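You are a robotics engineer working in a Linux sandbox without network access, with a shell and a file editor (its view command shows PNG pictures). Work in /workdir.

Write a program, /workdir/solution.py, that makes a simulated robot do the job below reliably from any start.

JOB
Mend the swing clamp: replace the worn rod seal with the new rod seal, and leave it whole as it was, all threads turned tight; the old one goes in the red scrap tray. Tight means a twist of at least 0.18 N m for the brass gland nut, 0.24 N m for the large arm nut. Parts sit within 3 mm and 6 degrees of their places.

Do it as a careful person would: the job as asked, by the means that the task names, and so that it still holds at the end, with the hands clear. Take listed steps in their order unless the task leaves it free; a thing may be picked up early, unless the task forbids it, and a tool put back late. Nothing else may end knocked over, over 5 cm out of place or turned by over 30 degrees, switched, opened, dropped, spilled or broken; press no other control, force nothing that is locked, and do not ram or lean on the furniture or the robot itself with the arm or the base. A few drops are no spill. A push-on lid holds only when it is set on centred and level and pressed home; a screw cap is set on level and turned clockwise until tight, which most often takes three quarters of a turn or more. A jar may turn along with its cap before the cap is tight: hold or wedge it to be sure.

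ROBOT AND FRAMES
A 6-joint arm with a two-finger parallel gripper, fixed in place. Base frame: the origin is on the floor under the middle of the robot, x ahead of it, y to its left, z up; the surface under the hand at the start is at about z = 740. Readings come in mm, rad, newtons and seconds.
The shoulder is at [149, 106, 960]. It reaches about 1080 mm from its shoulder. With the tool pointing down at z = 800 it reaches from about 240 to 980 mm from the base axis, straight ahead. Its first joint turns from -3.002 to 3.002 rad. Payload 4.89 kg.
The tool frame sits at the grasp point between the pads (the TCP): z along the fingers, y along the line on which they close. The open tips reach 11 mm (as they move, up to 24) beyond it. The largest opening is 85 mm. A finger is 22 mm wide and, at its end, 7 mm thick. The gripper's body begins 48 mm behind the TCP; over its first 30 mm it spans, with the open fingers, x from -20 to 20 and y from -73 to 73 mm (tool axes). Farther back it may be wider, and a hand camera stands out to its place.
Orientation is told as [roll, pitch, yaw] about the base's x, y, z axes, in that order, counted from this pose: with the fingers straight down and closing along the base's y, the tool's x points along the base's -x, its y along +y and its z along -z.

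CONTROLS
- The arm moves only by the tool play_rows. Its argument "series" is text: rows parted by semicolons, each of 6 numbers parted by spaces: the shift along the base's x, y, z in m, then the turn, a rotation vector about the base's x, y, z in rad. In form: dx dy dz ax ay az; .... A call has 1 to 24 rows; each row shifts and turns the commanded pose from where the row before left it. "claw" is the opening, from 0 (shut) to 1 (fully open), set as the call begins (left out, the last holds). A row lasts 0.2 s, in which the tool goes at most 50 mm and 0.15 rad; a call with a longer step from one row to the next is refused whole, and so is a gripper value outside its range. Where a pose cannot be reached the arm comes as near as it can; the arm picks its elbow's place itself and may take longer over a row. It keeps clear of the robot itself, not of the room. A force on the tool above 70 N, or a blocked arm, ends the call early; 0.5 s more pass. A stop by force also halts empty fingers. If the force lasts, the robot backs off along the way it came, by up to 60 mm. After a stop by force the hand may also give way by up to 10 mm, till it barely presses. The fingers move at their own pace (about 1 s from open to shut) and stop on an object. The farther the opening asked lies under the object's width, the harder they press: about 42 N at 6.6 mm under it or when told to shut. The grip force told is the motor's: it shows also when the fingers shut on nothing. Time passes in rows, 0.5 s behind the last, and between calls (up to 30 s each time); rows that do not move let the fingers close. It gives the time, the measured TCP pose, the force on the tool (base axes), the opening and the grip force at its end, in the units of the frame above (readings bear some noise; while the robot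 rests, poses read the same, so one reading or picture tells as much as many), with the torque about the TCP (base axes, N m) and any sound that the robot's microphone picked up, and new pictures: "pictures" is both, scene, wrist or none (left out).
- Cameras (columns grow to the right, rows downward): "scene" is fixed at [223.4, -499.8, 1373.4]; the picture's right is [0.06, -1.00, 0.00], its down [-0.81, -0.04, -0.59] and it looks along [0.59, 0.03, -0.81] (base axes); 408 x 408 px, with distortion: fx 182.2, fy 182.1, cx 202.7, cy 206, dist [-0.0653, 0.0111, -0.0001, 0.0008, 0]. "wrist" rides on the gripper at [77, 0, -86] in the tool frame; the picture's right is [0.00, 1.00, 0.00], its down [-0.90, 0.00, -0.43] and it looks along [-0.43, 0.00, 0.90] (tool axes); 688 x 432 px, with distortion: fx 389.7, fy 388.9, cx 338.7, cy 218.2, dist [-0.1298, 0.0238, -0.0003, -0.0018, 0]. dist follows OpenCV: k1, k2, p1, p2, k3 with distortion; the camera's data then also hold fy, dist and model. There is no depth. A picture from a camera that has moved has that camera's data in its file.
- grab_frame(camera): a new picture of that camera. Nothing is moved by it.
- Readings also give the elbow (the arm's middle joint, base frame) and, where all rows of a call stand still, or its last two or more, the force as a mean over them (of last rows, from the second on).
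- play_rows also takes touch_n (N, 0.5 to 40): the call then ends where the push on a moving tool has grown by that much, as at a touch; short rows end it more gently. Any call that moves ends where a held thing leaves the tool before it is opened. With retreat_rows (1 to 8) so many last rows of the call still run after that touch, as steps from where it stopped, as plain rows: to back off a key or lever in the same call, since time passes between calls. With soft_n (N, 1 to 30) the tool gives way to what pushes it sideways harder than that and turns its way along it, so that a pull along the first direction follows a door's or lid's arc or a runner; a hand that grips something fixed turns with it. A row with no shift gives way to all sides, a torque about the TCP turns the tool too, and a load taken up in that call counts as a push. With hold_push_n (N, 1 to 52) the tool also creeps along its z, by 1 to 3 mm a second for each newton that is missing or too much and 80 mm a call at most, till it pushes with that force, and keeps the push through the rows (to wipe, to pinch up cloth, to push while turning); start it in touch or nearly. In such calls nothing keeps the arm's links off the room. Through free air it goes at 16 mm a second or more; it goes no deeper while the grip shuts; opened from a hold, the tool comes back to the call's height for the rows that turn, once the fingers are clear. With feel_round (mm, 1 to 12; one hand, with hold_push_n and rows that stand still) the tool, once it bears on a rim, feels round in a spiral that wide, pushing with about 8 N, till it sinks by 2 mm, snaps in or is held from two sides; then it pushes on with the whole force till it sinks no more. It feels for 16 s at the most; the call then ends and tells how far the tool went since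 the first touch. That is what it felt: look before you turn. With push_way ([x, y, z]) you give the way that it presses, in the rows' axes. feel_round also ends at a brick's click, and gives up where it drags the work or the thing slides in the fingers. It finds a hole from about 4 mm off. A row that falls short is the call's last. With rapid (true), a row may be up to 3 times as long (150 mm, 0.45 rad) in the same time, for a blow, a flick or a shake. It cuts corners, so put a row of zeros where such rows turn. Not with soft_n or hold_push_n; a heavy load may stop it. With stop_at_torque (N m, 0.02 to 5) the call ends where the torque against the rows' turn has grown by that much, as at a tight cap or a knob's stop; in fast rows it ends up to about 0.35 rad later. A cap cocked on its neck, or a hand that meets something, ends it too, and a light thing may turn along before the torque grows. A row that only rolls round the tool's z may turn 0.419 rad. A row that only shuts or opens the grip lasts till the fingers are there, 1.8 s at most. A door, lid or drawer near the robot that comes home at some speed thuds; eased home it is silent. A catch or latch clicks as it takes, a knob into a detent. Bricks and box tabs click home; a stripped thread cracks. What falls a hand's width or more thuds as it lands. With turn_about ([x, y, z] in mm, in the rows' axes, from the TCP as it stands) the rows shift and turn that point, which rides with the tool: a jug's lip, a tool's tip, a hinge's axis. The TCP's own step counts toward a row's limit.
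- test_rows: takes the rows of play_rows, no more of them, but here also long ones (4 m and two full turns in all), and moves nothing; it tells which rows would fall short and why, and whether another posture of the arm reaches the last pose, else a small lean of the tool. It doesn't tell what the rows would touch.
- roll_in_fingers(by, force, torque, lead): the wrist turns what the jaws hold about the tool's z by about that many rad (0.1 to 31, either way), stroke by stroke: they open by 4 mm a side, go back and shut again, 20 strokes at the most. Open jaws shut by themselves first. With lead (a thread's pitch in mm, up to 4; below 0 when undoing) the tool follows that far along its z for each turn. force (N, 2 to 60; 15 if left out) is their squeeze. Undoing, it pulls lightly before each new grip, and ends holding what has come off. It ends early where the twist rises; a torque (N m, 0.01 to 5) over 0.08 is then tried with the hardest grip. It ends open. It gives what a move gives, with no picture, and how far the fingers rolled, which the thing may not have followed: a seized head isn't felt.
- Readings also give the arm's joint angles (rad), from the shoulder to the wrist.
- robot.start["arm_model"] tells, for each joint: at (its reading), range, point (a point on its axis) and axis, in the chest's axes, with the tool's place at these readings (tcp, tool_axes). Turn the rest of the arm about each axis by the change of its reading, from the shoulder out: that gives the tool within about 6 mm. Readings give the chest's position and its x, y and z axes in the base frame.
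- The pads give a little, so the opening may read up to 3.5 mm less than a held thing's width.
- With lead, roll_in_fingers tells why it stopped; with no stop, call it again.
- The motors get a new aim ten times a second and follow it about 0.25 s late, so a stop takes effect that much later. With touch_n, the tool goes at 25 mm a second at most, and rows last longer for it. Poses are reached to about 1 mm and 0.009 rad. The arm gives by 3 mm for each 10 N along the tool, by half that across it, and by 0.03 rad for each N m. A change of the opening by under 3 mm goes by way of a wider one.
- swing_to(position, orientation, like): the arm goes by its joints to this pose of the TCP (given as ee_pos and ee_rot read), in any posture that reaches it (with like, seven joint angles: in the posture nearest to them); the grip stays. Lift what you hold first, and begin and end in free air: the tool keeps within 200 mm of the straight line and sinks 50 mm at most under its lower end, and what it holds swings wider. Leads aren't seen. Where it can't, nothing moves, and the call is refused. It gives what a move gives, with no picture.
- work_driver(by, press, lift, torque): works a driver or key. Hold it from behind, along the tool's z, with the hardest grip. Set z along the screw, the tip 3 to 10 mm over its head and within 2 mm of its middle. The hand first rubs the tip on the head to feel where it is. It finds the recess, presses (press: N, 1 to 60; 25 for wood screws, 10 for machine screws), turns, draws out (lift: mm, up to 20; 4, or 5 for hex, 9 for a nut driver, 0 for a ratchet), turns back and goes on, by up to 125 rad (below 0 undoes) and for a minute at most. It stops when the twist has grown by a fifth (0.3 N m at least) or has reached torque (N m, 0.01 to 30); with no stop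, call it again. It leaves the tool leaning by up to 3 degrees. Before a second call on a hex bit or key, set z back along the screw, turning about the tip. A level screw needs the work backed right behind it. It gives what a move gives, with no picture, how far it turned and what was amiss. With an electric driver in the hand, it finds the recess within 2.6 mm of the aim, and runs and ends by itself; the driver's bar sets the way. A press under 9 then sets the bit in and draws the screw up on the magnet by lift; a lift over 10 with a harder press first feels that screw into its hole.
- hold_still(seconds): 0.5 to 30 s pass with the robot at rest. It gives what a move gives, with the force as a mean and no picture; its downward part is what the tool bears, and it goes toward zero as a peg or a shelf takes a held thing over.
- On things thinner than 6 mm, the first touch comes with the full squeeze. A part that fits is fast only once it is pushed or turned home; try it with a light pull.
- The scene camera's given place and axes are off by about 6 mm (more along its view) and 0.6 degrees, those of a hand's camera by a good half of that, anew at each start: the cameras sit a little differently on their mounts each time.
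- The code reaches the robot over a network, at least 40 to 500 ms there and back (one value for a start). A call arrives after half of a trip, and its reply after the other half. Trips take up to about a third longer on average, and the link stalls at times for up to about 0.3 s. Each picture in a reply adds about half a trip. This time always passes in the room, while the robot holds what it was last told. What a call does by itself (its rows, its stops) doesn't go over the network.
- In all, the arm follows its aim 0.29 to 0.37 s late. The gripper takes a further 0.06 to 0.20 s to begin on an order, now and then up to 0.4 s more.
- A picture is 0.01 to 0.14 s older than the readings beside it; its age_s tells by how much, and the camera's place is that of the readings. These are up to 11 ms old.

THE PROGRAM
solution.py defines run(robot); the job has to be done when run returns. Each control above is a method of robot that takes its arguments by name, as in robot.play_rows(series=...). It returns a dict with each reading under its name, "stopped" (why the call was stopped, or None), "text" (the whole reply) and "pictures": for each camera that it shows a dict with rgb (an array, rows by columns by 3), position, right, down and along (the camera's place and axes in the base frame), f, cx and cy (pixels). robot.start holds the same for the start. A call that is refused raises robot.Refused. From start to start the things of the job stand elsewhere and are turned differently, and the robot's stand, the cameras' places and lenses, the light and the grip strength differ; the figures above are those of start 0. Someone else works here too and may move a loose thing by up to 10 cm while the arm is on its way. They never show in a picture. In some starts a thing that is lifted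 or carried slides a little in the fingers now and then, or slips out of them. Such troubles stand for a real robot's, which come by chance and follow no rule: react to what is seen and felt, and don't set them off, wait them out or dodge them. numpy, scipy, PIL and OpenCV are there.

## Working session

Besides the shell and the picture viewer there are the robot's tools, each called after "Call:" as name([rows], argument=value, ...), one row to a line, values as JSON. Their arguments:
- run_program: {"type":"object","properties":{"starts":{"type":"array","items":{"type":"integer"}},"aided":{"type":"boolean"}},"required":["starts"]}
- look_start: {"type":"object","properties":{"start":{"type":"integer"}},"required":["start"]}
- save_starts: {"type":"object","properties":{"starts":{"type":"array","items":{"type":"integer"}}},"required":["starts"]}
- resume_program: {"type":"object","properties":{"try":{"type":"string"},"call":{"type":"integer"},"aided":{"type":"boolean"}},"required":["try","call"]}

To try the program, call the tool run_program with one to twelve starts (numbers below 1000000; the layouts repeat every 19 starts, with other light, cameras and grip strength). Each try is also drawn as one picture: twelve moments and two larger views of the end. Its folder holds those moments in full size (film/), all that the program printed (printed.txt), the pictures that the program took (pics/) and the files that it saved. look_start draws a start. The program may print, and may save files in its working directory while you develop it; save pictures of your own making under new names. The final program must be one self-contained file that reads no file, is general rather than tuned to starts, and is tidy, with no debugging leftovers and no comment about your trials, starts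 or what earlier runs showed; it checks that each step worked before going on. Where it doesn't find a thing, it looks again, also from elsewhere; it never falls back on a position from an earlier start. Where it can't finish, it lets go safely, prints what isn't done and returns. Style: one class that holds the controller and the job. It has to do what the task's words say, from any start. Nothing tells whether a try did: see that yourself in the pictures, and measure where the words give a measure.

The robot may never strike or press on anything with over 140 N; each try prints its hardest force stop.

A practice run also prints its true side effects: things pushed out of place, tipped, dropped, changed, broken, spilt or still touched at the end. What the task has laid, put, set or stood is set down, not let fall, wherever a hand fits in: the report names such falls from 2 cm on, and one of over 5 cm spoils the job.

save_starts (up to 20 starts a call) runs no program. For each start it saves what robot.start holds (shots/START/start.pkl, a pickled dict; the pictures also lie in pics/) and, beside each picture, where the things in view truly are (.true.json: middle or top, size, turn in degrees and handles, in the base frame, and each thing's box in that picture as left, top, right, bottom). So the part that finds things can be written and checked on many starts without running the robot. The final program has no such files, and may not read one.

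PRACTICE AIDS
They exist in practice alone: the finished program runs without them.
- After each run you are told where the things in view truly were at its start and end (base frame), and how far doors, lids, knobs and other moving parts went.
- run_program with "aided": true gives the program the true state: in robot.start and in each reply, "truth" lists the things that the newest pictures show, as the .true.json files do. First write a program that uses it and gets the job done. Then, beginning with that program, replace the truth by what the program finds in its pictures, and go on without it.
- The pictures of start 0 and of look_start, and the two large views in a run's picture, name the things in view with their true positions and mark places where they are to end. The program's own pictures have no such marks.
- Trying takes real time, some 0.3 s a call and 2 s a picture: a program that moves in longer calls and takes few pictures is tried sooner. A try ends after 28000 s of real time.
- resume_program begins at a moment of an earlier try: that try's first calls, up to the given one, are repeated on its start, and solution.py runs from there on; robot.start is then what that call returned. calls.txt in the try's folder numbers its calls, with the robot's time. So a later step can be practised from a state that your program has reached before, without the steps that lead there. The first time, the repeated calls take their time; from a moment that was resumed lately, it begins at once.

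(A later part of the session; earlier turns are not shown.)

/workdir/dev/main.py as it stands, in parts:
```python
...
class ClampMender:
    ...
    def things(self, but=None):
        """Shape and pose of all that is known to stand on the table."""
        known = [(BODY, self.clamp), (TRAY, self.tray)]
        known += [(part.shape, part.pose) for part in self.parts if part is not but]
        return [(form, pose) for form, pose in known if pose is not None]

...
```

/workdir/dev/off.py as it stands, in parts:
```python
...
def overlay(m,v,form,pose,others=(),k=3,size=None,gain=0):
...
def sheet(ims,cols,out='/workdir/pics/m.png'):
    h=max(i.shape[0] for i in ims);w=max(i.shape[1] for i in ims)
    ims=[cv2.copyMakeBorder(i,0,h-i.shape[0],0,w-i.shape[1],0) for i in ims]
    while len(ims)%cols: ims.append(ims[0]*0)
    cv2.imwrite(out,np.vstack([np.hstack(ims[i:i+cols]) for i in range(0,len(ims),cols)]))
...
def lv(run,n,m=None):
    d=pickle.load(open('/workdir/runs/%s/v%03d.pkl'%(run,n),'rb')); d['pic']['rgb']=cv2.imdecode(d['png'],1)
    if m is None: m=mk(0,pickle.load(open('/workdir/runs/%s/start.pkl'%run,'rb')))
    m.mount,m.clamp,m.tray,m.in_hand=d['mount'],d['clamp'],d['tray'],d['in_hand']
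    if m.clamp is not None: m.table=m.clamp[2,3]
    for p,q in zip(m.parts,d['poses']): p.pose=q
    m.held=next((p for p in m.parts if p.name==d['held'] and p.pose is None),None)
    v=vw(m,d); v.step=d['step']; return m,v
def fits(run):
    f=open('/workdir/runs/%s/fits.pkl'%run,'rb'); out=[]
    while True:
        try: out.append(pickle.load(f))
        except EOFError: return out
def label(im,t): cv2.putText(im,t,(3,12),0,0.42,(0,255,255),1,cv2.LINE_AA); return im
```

```bash
cd /workdir; grep -v share runs/021_start1/log.txt | sed -n '/STEP install new/,$p' | cut -c1-200
```

```text
   646 STEP install new rod seal calls 233
   654   fit v25 match_lying SEAL q0.68 [ 608.83 -425.44  739.8 ] [0. 0. 0.] new rod s err [-0.17 -0.44 -0.2 ] yaw 53.0 tilt 0
   662   fit v26 match_lying SEAL q0.89 [ 608.67 -425.25  739.73] [ 0.  0. 15.] new rod s err [-0.33 -0.25 -0.27] yaw 53.0 tilt 0
   674   fit v27 measure_hold SEAL q0.91 [ 790.16 -321.55  905.21] [-0.02 -0.03  0.11] new rod s err [ 0.15 -1.55 -0.79] yaw 38.0 tilt 0
   674   slid [ 0.89  0.52 -0.87 -0.   -0.07 -0.  ]
   692 feel None None
   704   fit v28 height_on_seat SEAL q0.81 [ 789.76 -319.97  800.05] [ 0.    0.   -0.15] new rod s err [-0.24  0.03  0.05] yaw 39.0 tilt 0
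   704 STEP install gland plate calls 255
   712   fit v29 match_lying PLATE q0.73 [ 609.5  -548.16  739.82] [0.  0.  0.6] gland pla err [-0.5   0.84 -0.18] yaw -89.0 tilt 0
   712   fit v29 match_lying PLATE q0.72 [ 609.5  -548.17  739.82] [   0.     0.  -179.4] gland pla err [-0.5   0.83 -0.18] yaw -89.0 tilt 0
   712   fit v29 match_lying PLATE q0.41 [ 609.36 -529.87  739.83] [0.   0.   0.52] gland pla err [-0.64 19.13 -0.17] yaw -89.0 tilt 0
   712   fit v29 match_lying PLATE q0.41 [ 609.37 -529.89  739.83] [   0.      0.   -179.49] gland pla err [-0.63 19.11 -0.17] yaw -89.0 tilt 0
   712   fit v29 match_lying PLATE q0.42 [ 609.72 -566.47  739.83] [0.   0.   0.59] gland pla err [ -0.28 -17.47  -0.17] yaw -89.0 tilt 0
   712   fit v29 match_lying PLATE q0.42 [ 609.72 -566.48  739.83] [   0.     0.  -179.4] gland pla err [ -0.28 -17.48  -0.17] yaw -89.0 tilt 0
   712   fit v29 match_lying PLATE q0.00 [ 508.82 -625.46  739.79] [ 0.    0.   -1.67] gland pla err [-101.18  -76.46   -0.21] yaw -89.0 tilt 0
   712   fit v29 match_lying PLATE q0.00 [ 508.82 -625.46  739.79] [  0.     0.   178.33] gland pla err [-101.18  -76.46   -0.21] yaw -89.0 tilt 0
   721   fit v30 match_lying PLATE q0.68 [ 609.89 -549.01  739.95] [0.   0.   0.54] gland pla err [-0.11 -0.01 -0.05] yaw -89.0 tilt 0
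   736   fit v31 measure_hold PLATE q0.87 [ 789.88 -320.67  907.65] [ 0.24  0.31 -0.41] gland pla err [-0.07  0.29  0.65] yaw -90.0 tilt 0
   736   slid [-1.09 -0.89  0.29 -0.    0.59 -0.  ]
   749 feel [0.1, 0.4, -47.5] stopped in row 3: it sank and bears again, or is held from two sides; the commanded pose is now the measured one
   760   fit v32 height_on_seat PLATE q0.99 [ 789.79 -320.21  806.86] [ 0.  0. -0.] gland pla err [-0.21  0.79  0.86] yaw -90.0 tilt 0
   760 STEP install brass gland nut calls 279
   766   fit v33 match_lying GLAND_NUT q0.82 [ 683.62 -464.15  739.79] [0. 0. 0.] brass gla err [-0.38 -0.15 -0.21] yaw -36.0 tilt 0
   769   fit v34 match_lying GLAND_NUT q0.72 [ 683.8  -463.87  739.79] [ 0.  0. 90.] brass gla err [-0.2   0.13 -0.21] yaw -36.0 tilt 0
   786   fit v35 measure_hold GLAND_NUT q0.79 [ 792.85 -278.06  840.27] [-0.83 -0.04 44.58] brass gla err [ 2.75 -2.97 -3.73] yaw -81.0 tilt 0
   786   slid [ 3.59 -1.1  -3.81  0.   -0.75 -0.  ]
   994 PRINT The brass gland nut is tightened to 0.29 N m.
  1004   fit v36 height_on_seat GLAND_NUT q0.55 [ 789.91 -274.57  823.66] [ 0.    0.   -0.15] brass gla err [-0.09 -0.57 -0.34] yaw -113.0 tilt 0
  1004 STEP install brass gland nut calls 409
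  1011   fit v37 match_lying GLAND_NUT q0.79 [ 644.76 -357.9   739.79] [0. 0. 0.] brass gla err [-0.24  0.1  -0.21] yaw -43.0 tilt 0
  1016   fit v38 match_lying GLAND_NUT q0.74 [ 644.7  -357.57  739.78] [ 0.  0. 90.] brass gla err [-0.3   0.43 -0.22] yaw -43.0 tilt 0
  1032   fit v39 measure_hold GLAND_NUT q0.40 [ 786.32 -360.03  854.03] [ 2.47  0.12 45.28] brass gla err [-3.39  5.71  7.02] yaw -87.0 tilt 0
  1032 PRINT Setback: the brass gland nut sits badly in the fingers.
  1032 RECOVER
  1063   fit v42 match_lying GLAND_NUT q0.79 [ 634.75 -369.69  739.79] [0. 0. 0.] brass gla err [ 0.75  0.31 -0.21] yaw -42.0 tilt 0
  1063   fit v42 match_lying GLAND_NUT q0.52 [ 529.4  -228.56  739.79] [0. 0. 0.] large arm err [-104.6    43.44   -1.21] yaw 158.0 tilt 0
  1063   fit v42 match_lying GLAND_NUT q0.00 [ 526.54 -423.67  739.79] [0. 0. 0.] brass gla err [-107.46  -53.67   -0.21] yaw -42.0 tilt 0
  1068   fit v43 match_lying GLAND_NUT q0.75 [ 634.57 -369.87  739.79] [ 0.  0. 90.] brass gla err [ 0.57  0.13 -0.21] yaw -42.0 tilt 0
  1083   fit v44 measure_hold GLAND_NUT q0.90 [ 792.   -369.44  844.64] [-0.34  0.06 44.78] brass gla err [ 1.97 -2.4  -3.36] yaw -87.0 tilt 0
  1083   slid [ 2.67 -0.49 -3.05 -0.   -0.45 -0.  ]
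  1109 feel [1.2, -2.2, -2.6] stopped in row 3: it sank and bears again, or is held from two sides; the commanded pose is now the measured one
  1316 PRINT The brass gland nut is tightened to 0.27 N m.
  1324   fit v45 height_on_seat GLAND_NUT q0.76 [ 789.84 -366.46  823.92] [ 0.    0.   -0.15] brass gla err [-0.16 -0.46 -0.08] yaw -112.0 tilt 0
  1324 STEP install clamp arm calls 580
  1332   fit v46 match_lying ARM q0.69 [ 705.32 -176.22  741.11] [ 0.    5.16 -0.2 ] clamp arm err [-0.13  0.9   0.74] yaw -90.0 tilt 6
  1332   fit v46 match_lying ARM q0.44 [ 630.31 -175.7   741.11] [  0.     5.16 179.39] clamp arm err [-6.23  0.94  0.73] yaw -90.0 tilt 6
  1332   fit v46 match_lying ARM q0.41 [ 635.11 -175.62  741.11] [  0.     5.16 179.28] clamp arm err [-1.44  0.94  0.74] yaw -90.0 tilt 6
  1332   fit v46 match_lying ARM q0.69 [ 705.33 -176.85  741.11] [ 0.    5.16 -0.78] clamp arm err [-0.12  0.62  0.73] yaw -90.0 tilt 6
  1332   fit v46 match_lying ARM q0.43 [ 616.77 -175.36  741.1 ] [  0.     5.16 179.09] clamp arm err [-19.79   1.1    0.72] yaw -90.0 tilt 6
  1332   fit v46 match_lying ARM q0.32 [ 684.75 -176.87  741.1 ] [-0.    5.16 -1.19] clamp arm err [-20.7    0.84   0.73] yaw -90.0 tilt 6
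  1332   fit v46 match_lying ARM q0.36 [ 692.32 -176.13  741.1 ] [ 0.    5.16 -0.25] clamp arm err [-13.13   1.02   0.73] yaw -90.0 tilt 6
  1332   fit v46 match_lying ARM q0.35 [ 608.91 -175.36  741.1 ] [  0.     5.16 179.16] clamp arm err [-27.64   1.14   0.73] yaw -90.0 tilt 6
  1339   fit v47 match_lying ARM q0.67 [ 705.47 -176.57  741.08] [0.   5.16 0.04] clamp arm err [0.01 0.41 0.71] yaw -90.0 tilt 6
  1355   fit v48 measure_hold ARM q0.49 [ 799.47 -318.67  921.39] [ 0.29  8.37 -0.24] clamp arm err [ 8.5   1.45 11.94] yaw -90.0 tilt 1
  1355   slid [ 8.12 -0.19  6.35 -0.    8.34  0.  ]
  1377 feel [2.7, -0.3, -0.3] None
  1384 feel [4.1, 0.1, -9.4] stopped in row 3: it sank and bears again, or is held from two sides; the commanded pose is now the measured one
  1403 feel [1.2, 1.2, -0.6] None
  1421 feel [-0.2, 0.0, -0.3] None
  1421 PRINT Setback: the clamp arm does not go down to its seat.
  1421 RECOVER
  1450 PRINT Setback: something is in the way of the clamp arm.
  1450 RECOVER
  1484 PRINT Setback: something is in the way of the clamp arm.
  1484 RECOVER
  1516 PRINT Setback: something is in the way of the clamp arm.
  1516 RECOVER
  1546 PRINT Setback: something is in the way of the clamp arm.
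  1546 PRINT Stopped, as 5 attempts failed. Not done: fit the clamp arm; fit the large arm nut; see that the worn rod seal is still in the tray.
  1546 RECOVER
```

View /workdir/runs/021_start0/film.png

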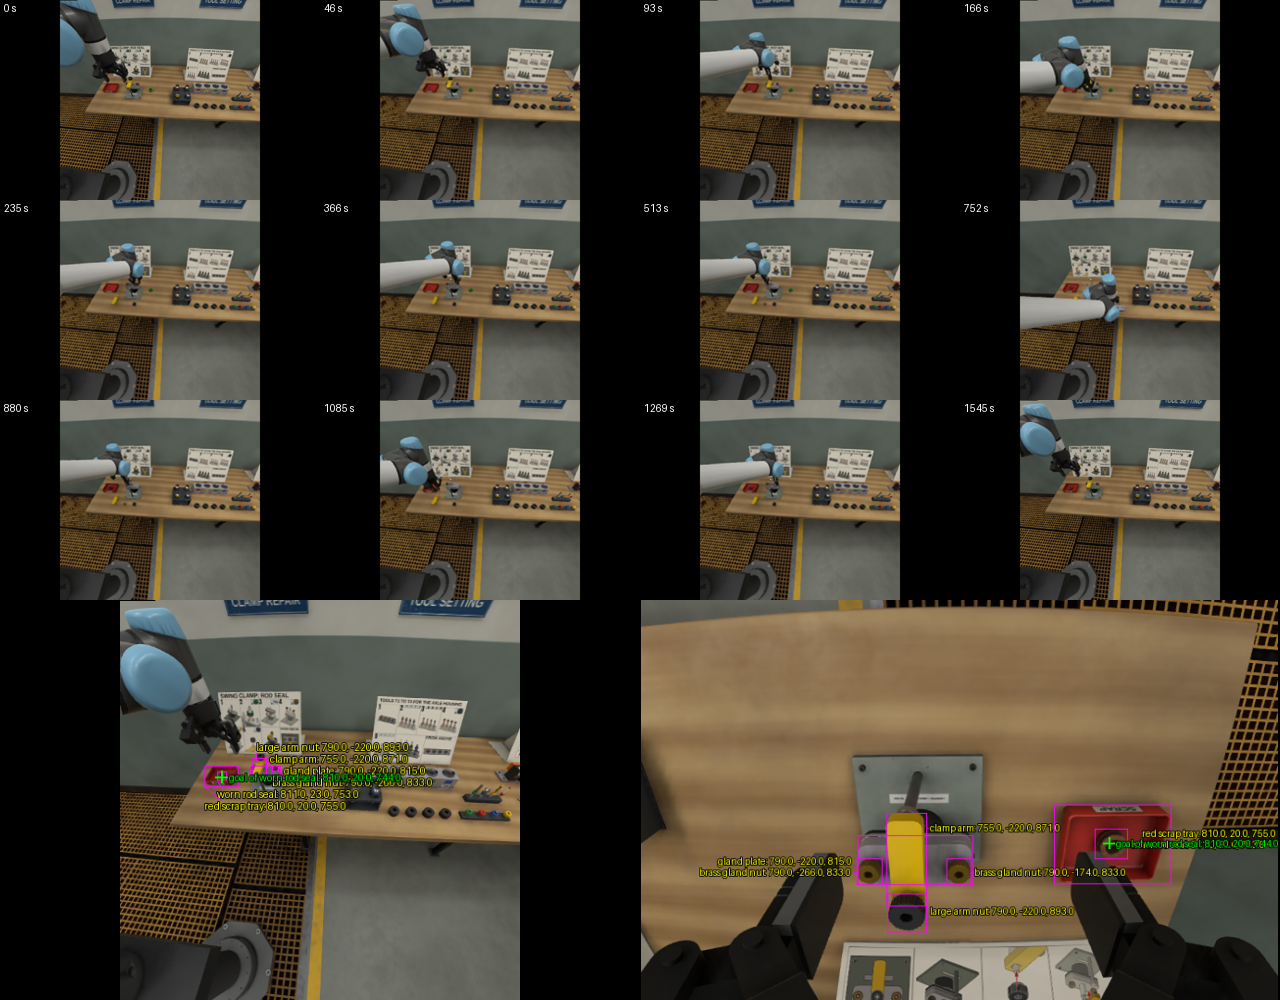

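```bash
cd /workdir; grep -h -A1 "measure_hold" runs/021_start*/log.txt | grep -v "^--" | cut -c1-170; cd dev; cat > showhold.py <<'EOF'
from off import *
import main
ims=[]
who0=sys.argv[1]; names=sys.argv[2].split(',')
for run in sys.argv[3:]:
  for n,who,name,pose,q in fits(run):
    if who!=who0 or name not in names: continue
    m,v=lv(run,n); form=getattr(main,name); oth=[(f,p) for f,p in m.things() if not(f is form and norm(p[:3,3]-pose[:3,3])<20)]
    ims.append(label(overlay(m,v,form,pose,[] if who=='measure_hold' else oth,size=320),'%s v%d q%.2f'%(run,n,q)))
sheet(ims,5,'/workdir/pics/m2.png')
EOF
python3 showhold.py measure_hold GLAND_NUT,ARM,ARM_NUT,PLATE 021_start0 021_start1 021_start2 021_start5
```

```text
   694   fit v28 measure_hold SEAL q0.91 [ 790.29 -221.59  905.71] [-0.   -0.13 -0.16] new rod s err [ 0.27 -0.59 -0.29] yaw 16.0 tilt 0
   694   slid [ 0.66  0.22 -0.59 -0.   -0.12  0.  ]
   762   fit v32 measure_hold PLATE q0.91 [ 790.07 -221.    908.2 ] [-0.2   0.13  0.4 ] gland pla err [0.09 0.03 0.2 ] yaw -89.0 tilt 0
   762   slid [ 0.2  -0.71 -0.19  0.   -0.06 -0.  ]
   807   fit v36 measure_hold GLAND_NUT q0.86 [ 789.76 -175.75  845.46] [ 0.08  0.29 44.87] brass gla err [ 0.81 -0.72 -1.54] yaw -1.0 tilt 0
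   807   slid [ 1.42 -0.12 -1.46  0.    0.03  0.  ]
  1092   fit v40 measure_hold GLAND_NUT q0.94 [ 792.61 -268.51  846.29] [-0.35  0.23 45.03] brass gla err [ 1.59 -1.44 -2.71] yaw -81.0 tilt 0
  1092   slid [ 2.2   0.59 -2.44 -0.   -0.47 -0.  ]
  1345   fit v44 measure_hold ARM q0.96 [ 789.54 -221.12  914.4 ] [-0.14  0.76  0.13] clamp arm err [-0.4  -0.19  0.37] yaw -90.0 tilt 1
  1345   slid [ 0.17 -0.36 -0.63  0.    0.84 -0.  ]
  1387   fit v48 measure_hold ARM_NUT q0.86 [ 789.57 -219.71  914.  ] [ -0.18  -1.25 134.86] large arm err [-0.3   1.11 -1.  ] yaw -85.0 tilt 0
  1387   slid [ 1.72  0.64 -0.46  0.   -0.93  0.  ]
   674   fit v27 measure_hold SEAL q0.91 [ 790.16 -321.55  905.21] [-0.02 -0.03  0.11] new rod s err [ 0.15 -1.55 -0.79] yaw 38.0 tilt 0
   674   slid [ 0.89  0.52 -0.87 -0.   -0.07 -0.  ]
   736   fit v31 measure_hold PLATE q0.87 [ 789.88 -320.67  907.65] [ 0.24  0.31 -0.41] gland pla err [-0.07  0.29  0.65] yaw -90.0 tilt 0
   736   slid [-1.09 -0.89  0.29 -0.    0.59 -0.  ]
   786   fit v35 measure_hold GLAND_NUT q0.79 [ 792.85 -278.06  840.27] [-0.83 -0.04 44.58] brass gla err [ 2.75 -2.97 -3.73] yaw -81.0 tilt 0
   786   slid [ 3.59 -1.1  -3.81  0.   -0.75 -0.  ]
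  1032   fit v39 measure_hold GLAND_NUT q0.40 [ 786.32 -360.03  854.03] [ 2.47  0.12 45.28] brass gla err [-3.39  5.71  7.02] yaw -87.0 tilt 0
  1032 PRINT Setback: the brass gland nut sits badly in the fingers.
  1083   fit v44 measure_hold GLAND_NUT q0.90 [ 792.   -369.44  844.64] [-0.34  0.06 44.78] brass gla err [ 1.97 -2.4  -3.36] yaw -87.0 tilt 0
  1083   slid [ 2.67 -0.49 -3.05 -0.   -0.45 -0.  ]
  1355   fit v48 measure_hold ARM q0.49 [ 799.47 -318.67  921.39] [ 0.29  8.37 -0.24] clamp arm err [ 8.5   1.45 11.94] yaw -90.0 tilt 1
  1355   slid [ 8.12 -0.19  6.35 -0.    8.34  0.  ]
   664   fit v27 measure_hold SEAL q0.84 [ 890.01 -269.1   906.04] [-0.27  0.41  0.15] new rod s err [ 0.07 -1.05  0.04] yaw -89.0 tilt 0
   664   slid [ 0.36 -0.31 -0.67  0.    0.14  0.  ]
   729   fit v31 measure_hold PLATE q0.85 [ 888.56 -271.66  906.44] [-0.31  0.04 -0.16] gland pla err [-0.44 -0.61  0.44] yaw -90.0 tilt 0
   729   slid [ 0.28  0.63 -0.32 -0.    0.03 -0.  ]
   785   fit v35 measure_hold GLAND_NUT q0.86 [ 893.73 -229.5   844.23] [-1.38 -0.06 45.01] brass gla err [ 1.57 -2.35 -3.77] yaw -114.0 tilt 0
   785   slid [ 2.83  0.67 -3.26 -0.   -0.96 -0.  ]
  1018   fit v39 measure_hold GLAND_NUT q0.90 [ 890.41 -318.22  844.83] [-0.58  0.01 45.15] brass gla err [ 1.34 -2.15 -3.17] yaw -85.0 tilt 0
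  1018   slid [ 2.3  -0.41 -2.91  0.   -0.36  0.  ]
  1258   fit v43 measure_hold ARM q0.34 [ 895.28 -268.7   922.  ] [-0.14  8.66 -0.15] clamp arm err [ 6.35  2.39 14.72] yaw -90.0 tilt 1
  1258 PRINT Setback: the clamp arm sits badly in the fingers.
  1299   fit v47 measure_hold ARM q0.51 [ 896.78 -271.91  909.28] [-0.05  1.19 -0.33] clamp arm err [ 5.88 -0.7  -5.5 ] yaw -90.0 tilt 1
  1299   slid [ 5.94  0.27 -5.8   0.    0.97  0.  ]
  1342   fit v51 measure_hold ARM_NUT q0.79 [ 887.49 -268.63  910.36] [  0.36  -0.56 134.62] large arm err [-0.39  2.34 -2.64] yaw -85.0 tilt 0
  1342   slid [ 2.18 -0.77 -2.21  0.   -0.37  0.  ]
   689   fit v28 measure_hold SEAL q0.88 [ 889.92 -321.54  904.88] [-0.5  -0.02 -0.14] new rod s err [-0.09 -1.47 -1.12] yaw -106.0 tilt 0
   689   slid [ 1.1   0.67 -1.12 -0.   -0.3  -0.  ]
   764   fit v32 measure_hold PLATE q0.37 [ 892.1  -317.63  912.84] [-0.67  0.08  0.08] gland pla err [2.11 3.47 5.84] yaw -90.0 tilt 0
   764 PRINT Setback: the gland plate sits badly in the fingers.
   824   fit v36 measure_hold PLATE q0.91 [ 889.77 -318.99  909.3 ] [ 0.41  0.5  -0.04] gland pla err [-0.15  0.95  0.29] yaw -90.0 tilt 1
   824   slid [-0.77 -0.06  0.37 -0.    0.3   0.  ]
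   894   fit v40 measure_hold GLAND_NUT q0.95 [ 891.29 -275.35  845.04] [-0.3  -0.42 44.92] brass gla err [ 1.21 -1.37 -2.96] yaw -88.0 tilt 0
   894   slid [ 2.    0.09 -2.35  0.   -0.52  0.  ]
  1149   fit v44 measure_hold GLAND_NUT q0.54 [ 893.   -370.39  840.77] [-2.57 -0.15 44.4 ] brass gla err [ 2.71 -3.12 -5.24] yaw -87.0 tilt 1
  1149   slid [ 4.54  0.37 -5.11 -0.   -2.54 -0.  ]
  1444   fit v48 measure_hold ARM q0.84 [ 891.26 -320.56  914.49] [-0.11  0.83 -0.25] clamp arm err [-0.68 -0.4  -0.5 ] yaw -90.0 tilt 1
  1444   slid [-0.   -0.52 -0.36  0.    0.87  0.  ]
  1482   fit v52 measure_hold ARM_NUT q0.84 [ 889.96 -321.66  911.4 ] [ -0.14  -0.14 134.74] large arm err [-0.04  0.3  -1.6 ] yaw -84.0 tilt 0
  1482   slid [ 0.07 -0.51 -0.8   0.   -0.06  0.  ]
```

View /workdir/pics/m2.png

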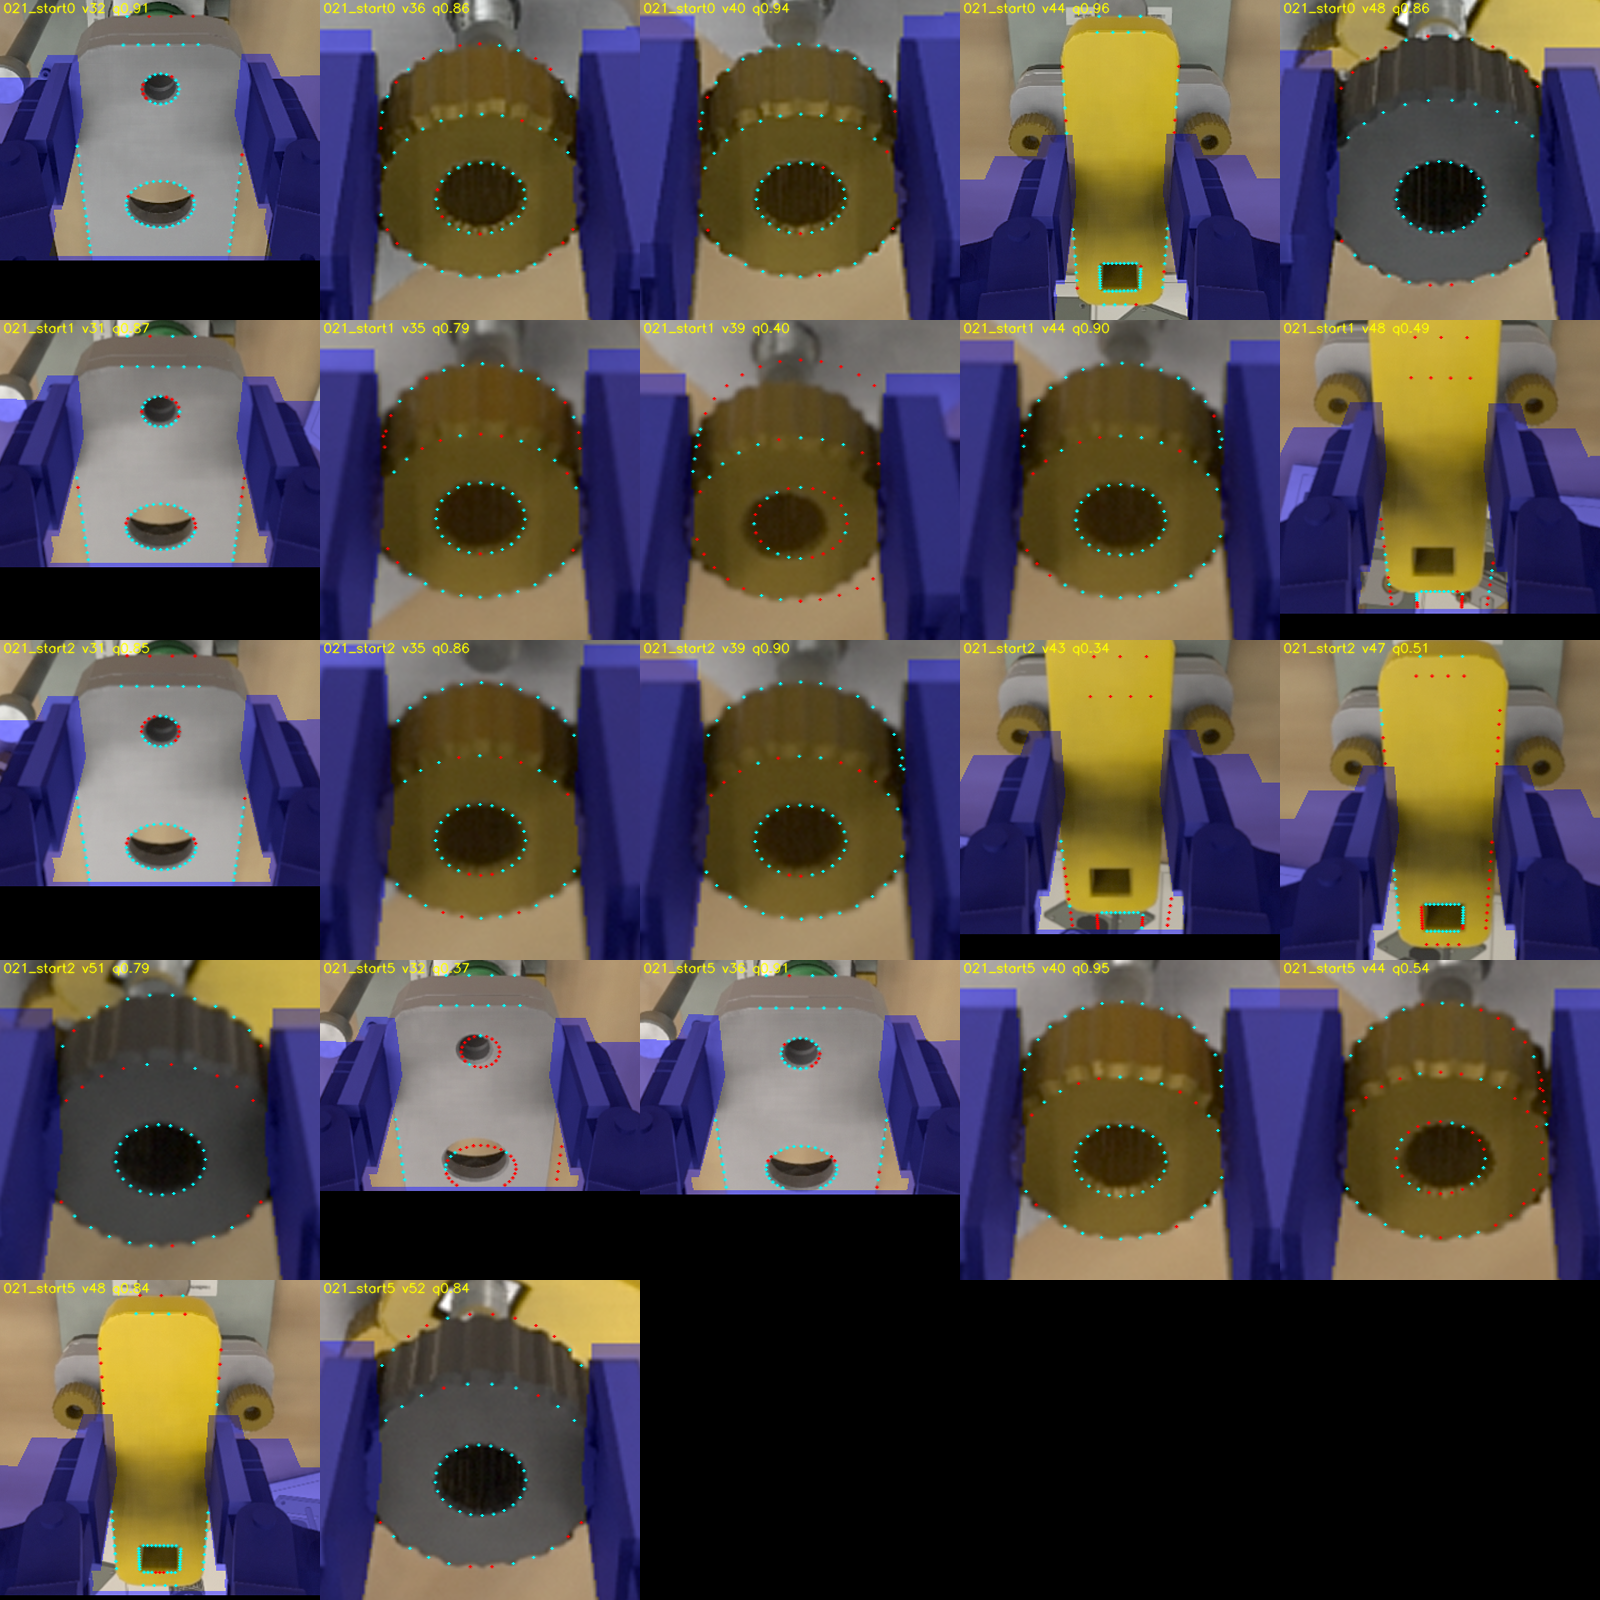

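```bash
cd /workdir; cat > dev/mv.py <<'EOF'
import sys,re
run,a,b=sys.argv[1],float(sys.argv[2]),float(sys.argv[3])
for l in open('/workdir/runs/%s/moves.txt'%run):
    if a<=float(l.split()[0])<=b:
        l=re.sub(r'\s+',' ',l.replace("'",'').replace('stop_at_torque','sat').replace('pictures','pic').replace('None','-').replace('{}','').replace('stopped in ',''))
        print(l[:190])
EOF
grep tightened runs/021_start*/log.txt; python3 dev/mv.py 021_start5 894 950; echo ...;  python3 dev/mv.py 021_start5 1075 1118
```

```text
runs/021_start0/log.txt:  1049 PRINT The brass gland nut is tightened to 0.29 N m.
runs/021_start0/log.txt:  1305 PRINT The brass gland nut is tightened to 0.27 N m.
runs/021_start0/log.txt:  1522 PRINT The large arm nut is tightened to 0.41 N m.
runs/021_start1/log.txt:   994 PRINT The brass gland nut is tightened to 0.29 N m.
runs/021_start1/log.txt:  1316 PRINT The brass gland nut is tightened to 0.27 N m.
runs/021_start2/log.txt:   983 PRINT The brass gland nut is tightened to 0.29 N m.
runs/021_start2/log.txt:  1221 PRINT The brass gland nut is tightened to 0.27 N m.
runs/021_start2/log.txt:  1462 PRINT The large arm nut is tightened to 0.35 N m.
runs/021_start5/log.txt:  1109 PRINT The brass gland nut is tightened to 0.22 N m.
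runs/021_start5/log.txt:  1408 PRINT The brass gland nut is tightened to 0.26 N m.
runs/021_start5/log.txt:  1616 PRINT The large arm nut is tightened to 0.40 N m.
 894 1 - {pic: wrist} aim [ 890.05 -274.26 873.37] [ 0. 0. -0.79] err [ 0.15 -0.14 0.33 2.82 -2.83 -0.29] F [0.21, -0.15, -0.51] M [0.03, -0.02, -0.01] w 24.0 
 895 3 - aim [ 889.22 -273.27 868.54] [-0. 0. -0.79] err [ 0.38 -0.13 0.06 -3.53 -0.7 -0.28] F [-0.07, 0.09, -0.23] M [-0.02, 0.01, 0.01] w 24.0 
 898 10 - {touch_n: 2.5} aim [ 889.22 -273.27 857.4 ] [-0. 0. -0.79] err [ 1.18 -1.13 0. -3.54 -3.53 -0.29] F [-0.1, -1.2, -0.4] M [-0.04, -0.03, 0.0] w 24.0 row 10: the force on the tool ch
 902 16 - {sat: 0.15} aim [ 891.05 -273.43 854.59] [-0. 0. -2.36] err [-1.55 -0.97 2.41 -3.53 6.36 2.51] F [-7.8, 0.3, 3.8] M [0.0, 0.0, 0.03] w 24.0 
 904 4 - aim [ 891.05 -273.43 861.59] [-0. 0. -2.36] err [-1.45 -0.97 -4.59 -2.82 8.48 1.51] F [-6.69, -0.85, -7.01] M [-0.19, -0.09, 0.0] w 24.0 
 905 2 - aim [ 891.05 -273.43 857.09] [-0. 0. -2.36] err [-1.45 -0.97 -0.09 -2.82 8.48 1.51] F [-5.9, -0.7, -0.8] M [-0.07, 0.07, -0.01] w 24.0 
 907 1 34 aim [ 891.05 -273.43 857.09] [-0. 0. -2.36] err [-1.55 -0.97 -0.09 -2.82 8.48 1.51] F [0.08, 0.29, -0.09] M [0.0, -0.01, 0.0] w 34.6 
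 909 8 34 aim [ 890.05 -274.26 857.56] [ 0. 0. -0.79] err [ 0.45 -0.54 0.74 -1.42 -5.66 1.72] F [-0.5, 0.5, 0.8] M [0.02, 0.02, -0.03] w 34.6 
 911 1 0 aim [ 890.05 -274.26 857.56] [ 0. 0. -0.79] err [ 0.55 -0.44 0.64 -0.72 -6.36 -2.28] F [0.39, 0.42, -0.32] M [-0.02, 0.0, -0.01] w 24.2 
 912 4 - {sat: 0.12} aim [ 890.05 -274.26 857.25] [ 0. 0. -2.36] err [-0.95 -0.34 0.55 -4.94 4.96 -2.49] F [-6.4, 1.2, 0.4] M [0.0, 0.01, 0.01] w 24.2 
 916 8 34 aim [ 890.05 -274.26 857.25] [ 0. 0. -0.79] err [ 1.45 -1.24 0.55 0.7 -3.54 -0.28] F [0.0, 0.2, 1.0] M [0.01, -0.01, 0.0] w 33.8 
 917 1 0 aim [ 890.05 -274.26 857.25] [ 0. 0. -0.79] err [ 1.35 -1.14 0.25 -0. -2.83 -0.28] F [-0.27, -0.3, -0.07] M [-0.08, 0.07, 0.01] w 24.1 
 919 4 - {sat: 0.12} aim [ 890.05 -274.26 856.93] [ 0. 0. -2.36] err [-1.45 -1.34 0.17 -2.12 7.78 1.5 ] F [-10.9, -0.2, 1.1] M [-0.05, 0.05, 0.03] w 24.1 
 922 8 34 aim [ 890.05 -274.26 856.93] [ 0. 0. -0.79] err [ 1.15 -1.54 0.07 2.83 0. 2.71] F [0.8, 0.1, 0.0] M [0.01, 0.03, 0.01] w 34.2 
 924 1 0 aim [ 890.05 -274.26 856.93] [ 0. 0. -0.79] err [ 1.55 -1.44 0.97 2.83 -0. 1.71] F [0.46, 0.71, 0.18] M [0.04, -0.01, 0.0] w 24.2 
 925 4 - {sat: 0.12} aim [ 890.05 -274.26 856.62] [ 0. 0. -2.36] err [-1.65 -1.14 0.78 -1.41 1.42 -3.49] F [-8.0, -0.8, 1.9] M [-0.05, 0.03, 0.01] w 24.2 
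 929 8 34 aim [ 890.05 -274.26 856.62] [ 0. 0. -0.79] err [-0.05 -1.24 0.88 -0. -2.83 1.72] F [0.0, -0.6, -0.1] M [-0.02, 0.0, 0.0] w 33.7 
 930 1 0 aim [ 890.05 -274.26 856.62] [ 0. 0. -0.79] err [ 0.75 -0.54 0.88 -0.71 -0.71 -0.29] F [0.03, -0.35, -0.16] M [-0.03, 0.02, 0.0] w 23.8 
 932 4 - {sat: 0.12} aim [ 890.05 -274.26 856.31] [ 0. 0. -2.36] err [-0.65 -0.54 0.89 0.72 4.95 -1.5 ] F [-8.3, 1.9, 2.8] M [0.01, -0.01, 0.02] w 23.8 
 935 8 34 aim [ 890.05 -274.26 856.31] [ 0. 0. -0.79] err [ 0.85 -1.24 -0.81 2.12 -2.12 4.71] F [0.6, 0.1, 0.2] M [0.0, 0.0, -0.01] w 33.5 
 936 1 0 aim [ 890.05 -274.26 856.31] [ 0. 0. -0.79] err [ 1.15 -0.94 -0.61 2.12 -2.12 2.71] F [0.87, 0.56, 0.12] M [0.04, -0.01, 0.01] w 23.9 
 938 4 - {sat: 0.12} aim [ 890.05 -274.26 856. ] [ 0. 0. -2.36] err [-1.25 -1.14 -0.7 -2.83 0.01 -5.49] F [-7.4, 1.6, -1.5] M [-0.03, -0.07, 0.04] w 23.9 
 941 8 34 aim [ 890.05 -274.26 856. ] [ 0. 0. -0.79] err [ 0.25 -0.94 -0.2 1.41 -4.24 1.72] F [0.8, -0.5, -0.3] M [-0.03, 0.03, 0.04] w 34.4 
 943 1 0 aim [ 890.05 -274.26 856. ] [ 0. 0. -0.79] err [ 0.65 -0.54 0.1 2.11 -4.95 -2.28] F [1.03, 0.94, 0.19] M [0.01, -0.03, -0.03] w 23.9 
 945 4 - {sat: 0.12} aim [ 890.05 -274.26 855.68] [ 0. 0. -2.36] err [-0.85 -0.64 0.12 0. 2.83 -0.49] F [-7.7, 4.2, 1.4] M [0.03, -0.03, 0.0] w 23.9 
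 948 8 34 aim [ 890.05 -274.26 855.68] [ 0. 0. -0.79] err [ 0.85 -0.94 -0.28 -2.83 -0. 4.71] F [0.2, -0.1, 0.4] M [-0.03, 0.03, -0.01] w 34.6 
 949 1 0 aim [ 890.05 -274.26 855.68] [ 0. 0. -0.79] err [ 0.95 -0.74 -0.38 -1.41 -1.41 2.71] F [0.69, 0.38, 0.01] M [0.0, -0.02, 0.03] w 24.0 
...
 1075 1 - aim [ 889.66 -275.4 850.4 ] [ 0. -0.01 -1.76] err [-0.06 -0.3 -0.1 0.37 1.96 4.59] F [-0.51, -0.05, 0.35] M [-0.05, -0.18, 0.09] w 23.7 
 1076 2 - aim [ 889.62 -275.39 850.4 ] [ 0. -0.01 -1.8 ] err [-0.12 -0.21 -0.1 0.45 1.95 8.59] F [-0.2, -0.9, -0.3] M [0.06, 0.15, 0.27] w 23.9 
 1077 1 - aim [ 889.62 -275.39 850.4 ] [ 0. -0.01 -1.8 ] err [-0.12 -0.21 -0.2 0.45 1.95 4.59] F [-0.08, 0.02, 0.52] M [-0.14, -0.17, 0.12] w 23.9 
 1078 1 - aim [ 889.62 -275.39 850.4 ] [ 0. -0.01 -1.8 ] err [-0.12 -0.21 -0.2 0.45 1.95 2.59] F [0.08, -0.07, 0.5] M [-0.11, -0.13, 0.13] w 23.9 
 1079 2 - aim [ 889.57 -275.37 850.4 ] [ 0. -0.01 -1.84] err [-0.07 -0.23 -0.2 0.52 1.93 13.59] F [-1.6, 0.8, 0.7] M [0.07, 0.02, 0.26] w 23.9 
 1080 1 - aim [ 889.57 -275.37 850.4 ] [ 0. -0.01 -1.84] err [-0.17 -0.23 -0.2 0.53 1.93 7.59] F [-0.08, -0.16, 0.58] M [0.09, 0.12, 0.12] w 23.9 
 1081 1 - aim [ 889.57 -275.37 850.4 ] [ 0. -0.01 -1.84] err [-0.07 -0.23 -0.2 0.53 1.93 5.59] F [-0.21, -0.05, 0.81] M [0.02, 0.04, 0.14] w 23.9 
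 1083 2 - aim [ 889.53 -275.35 850.4 ] [-0. -0.01 -1.88] err [-0.13 -0.15 -0.3 0.6 1.91 9.59] F [0.4, 0.0, -0.3] M [0.09, 0.22, 0.18] w 23.9 
 1084 2 - aim [ 889.49 -275.33 850.4 ] [ 0. -0.01 -1.92] err [-0.19 -0.17 -0.3 0.34 0.94 7.59] F [-1.9, 0.2, 1.4] M [0.07, 0.07, 0.21] w 23.9 
 1085 1 - aim [ 889.49 -275.33 850.4 ] [ 0. -0.01 -1.92] err [-0.19 -0.17 -0.3 0.68 1.88 4.59] F [-0.25, 0.18, 0.4] M [0.11, 0.17, 0.07] w 23.9 
 1086 2 - aim [ 889.45 -275.3 850.4 ] [ 0. -0.01 -1.96] err [-0.15 -0.1 -0.3 0.76 1.85 4.59] F [-0.6, 1.0, -0.5] M [0.0, 0.01, 0.15] w 23.6 
 1087 2 - aim [ 889.41 -275.28 850.4 ] [ 0. -0.01 -2. ] err [-0.11 0.08 -0.3 1.24 2.73 7.58] F [-2.8, -1.6, -0.2] M [0.03, 0.08, 0.15] w 23.6 
 1089 2 - aim [ 889.37 -275.25 850.4 ] [ 0. -0.01 -2.04] err [-0.07 0.15 -0.3 1.8 3.57 5.57] F [-1.4, 0.3, 1.0] M [-0.04, -0.12, 0.04] w 23.6 
 1090 2 - aim [ 889.33 -275.22 850.4 ] [ 0. -0.01 -2.08] err [-0.13 0.12 -0.4 1.95 3.49 3.57] F [-1.8, 0.9, 0.7] M [-0.01, 0.09, 0.06] w 23.3 
 1091 2 - aim [ 889.29 -275.19 850.4 ] [ 0. -0.01 -2.12] err [-0.09 0.09 -0.4 1.04 1.71 1.59] F [-1.0, -0.1, -0.1] M [0.06, 0.06, 0.0] w 23.3 
 1092 2 - aim [ 889.25 -275.16 850.4 ] [ 0. -0.01 -2.16] err [-0.15 0.06 -0.4 1.11 1.66 3.59] F [-0.1, 0.3, 0.3] M [-0.05, -0.1, -0.02] w 22.9 
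 1094 2 - aim [ 889.22 -275.13 850.4 ] [ 0. -0.01 -2.2 ] err [-0.12 -0.17 -0.5 1.18 1.62 3.59] F [-1.2, -0.1, 0.4] M [0.1, 0.14, -0.15] w 22.9 
 1095 2 - aim [ 889.18 -275.1 850.4 ] [ 0. -0.01 -2.24] err [ 0.02 -0.1 -0.5 2.47 3.14 6.57] F [-4.7, 1.2, -1.0] M [0.04, 0.02, 0.09] w 22.6 
 1096 2 - aim [ 889.15 -275.06 850.4 ] [ 0. -0.01 -2.28] err [-0.15 -0.34 -0.5 1.07 4.34 9.57] F [-7.2, 1.6, -0.6] M [-0.06, -0.07, 0.24] w 21.9 
 1098 1 - aim [ 889.15 -275.06 850.4 ] [ 0. -0.01 -2.28] err [-0.15 -0.34 -0.5 0.2 6.4 6.56] F [-5.67, 1.43, -0.07] M [-0.13, 0.0, 0.15] w 21.9 
 1099 1 - aim [ 889.15 -275.06 850.4 ] [ 0. -0.01 -2.28] err [-0.15 -0.34 -0.5 0.2 6.4 6.56] F [-5.8, 1.32, 0.31] M [-0.12, 0.0, 0.13] w 21.9 
 1100 2 - aim [ 889.12 -275.02 850.4 ] [ 0. -0.01 -2.32] err [-0.12 -0.28 -0.5 2.83 0.12 11.59] F [-5.4, 2.7, 1.4] M [-0.07, -0.09, 0.23] w 22.4 
 1101 1 - aim [ 889.12 -275.02 850.4 ] [ 0. -0.01 -2.32] err [-0.12 -0.28 -0.6 3.5 0.85 9.58] F [-3.22, 2.65, 0.47] M [-0.22, -0.12, 0.15] w 22.4 
 1102 1 - aim [ 889.12 -275.02 850.4 ] [ 0. -0.01 -2.32] err [-0.12 -0.28 -0.6 3.5 0.85 9.58] F [-3.51, 2.79, 0.51] M [0.06, 0.07, 0.1] w 22.4 
 1103 2 - aim [ 889.09 -274.99 850.4 ] [ 0. -0.01 -2.36] err [-0.09 -0.31 -0.6 4.93 4.97 16.55] F [-7.8, 3.0, 1.7] M [-0.2, 0.02, 0.32] w 22.4 
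 1104 1 - aim [ 889.09 -274.99 850.4 ] [ 0. -0.01 -2.36] err [-0.09 -0.31 -0.6 4.94 4.96 11.55] F [-6.65, 2.11, 0.82] M [0.27, 0.16, 0.26] w 22.4 
 1105 1 - aim [ 889.09 -274.99 850.4 ] [ 0. -0.01 -2.36] err [-0.09 -0.21 -0.6 2.12 2.12 9.58] F [-6.19, 2.03, 0.47] M [0.12, 0.05, 0.17] w 22.4 
 1106 1 - aim [ 889.09 -274.99 850.4 ] [ 0. -0.01 -2.36] err [-0.09 -0.21 -0.6 0.71 3.54 7.58] F [-5.47, 2.14, 0.59] M [0.17, 0.2, 0.2] w 22.4 
 1108 1 - aim [ 889.09 -274.99 850.4 ] [ 0. -0.01 -2.36] err [-0.09 -0.21 -0.6 0.71 3.54 7.58] F [-6.22, 2.5, 0.71] M [-0.18, -0.07, 0.17] w 22.4 
 1109 1 34 aim [ 889.09 -274.99 850.4 ] [ 0. -0.01 -2.36] err [-0.09 -0.21 -0.5 0.71 3.54 9.58] F [-0.31, 0.15, -0.17] M [-0.03, 0.03, -0.01] w 34.0 
 1111 5 - {touch_n: 15} aim [ 889.09 -274.99 873.37] [ 0. -0.01 -2.36] err [ 0.41 0.09 -0.07 0.72 3.53 0.58] F [-0.2, -0.5, 0.0] M [0.01, -0.01, 0.01] w 34.0 
 1113 2 34 aim [ 889.09 -274.99 941.37] [ 0. -0.01 -2.36] err [0.01 0.89 0.43 0.72 3.53 0.58] F [-0.4, 0.1, 0.1] M [0.03, -0.01, 0.0] w 34.0 
 1116 12 34 aim [ 890.05 -274.26 941.37] [ 0. 0. -0.79] err [ 0.65 -0.14 -0.37 -3.54 -0.7 -0.29] F [0.2, -0.5, 0.7] M [-0.03, 0.03, 0.0] w 34.0 
 1118 5 34 aim [ 890.05 -274.26 873.37] [ 0. 0. -0.79] err [ 0.65 -0.84 0.13 -4.25 -1.4 -2.29] F [0.37, 0.06, -0.44] M [-0.01, -0.02, 0.01] w 34.0 
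```

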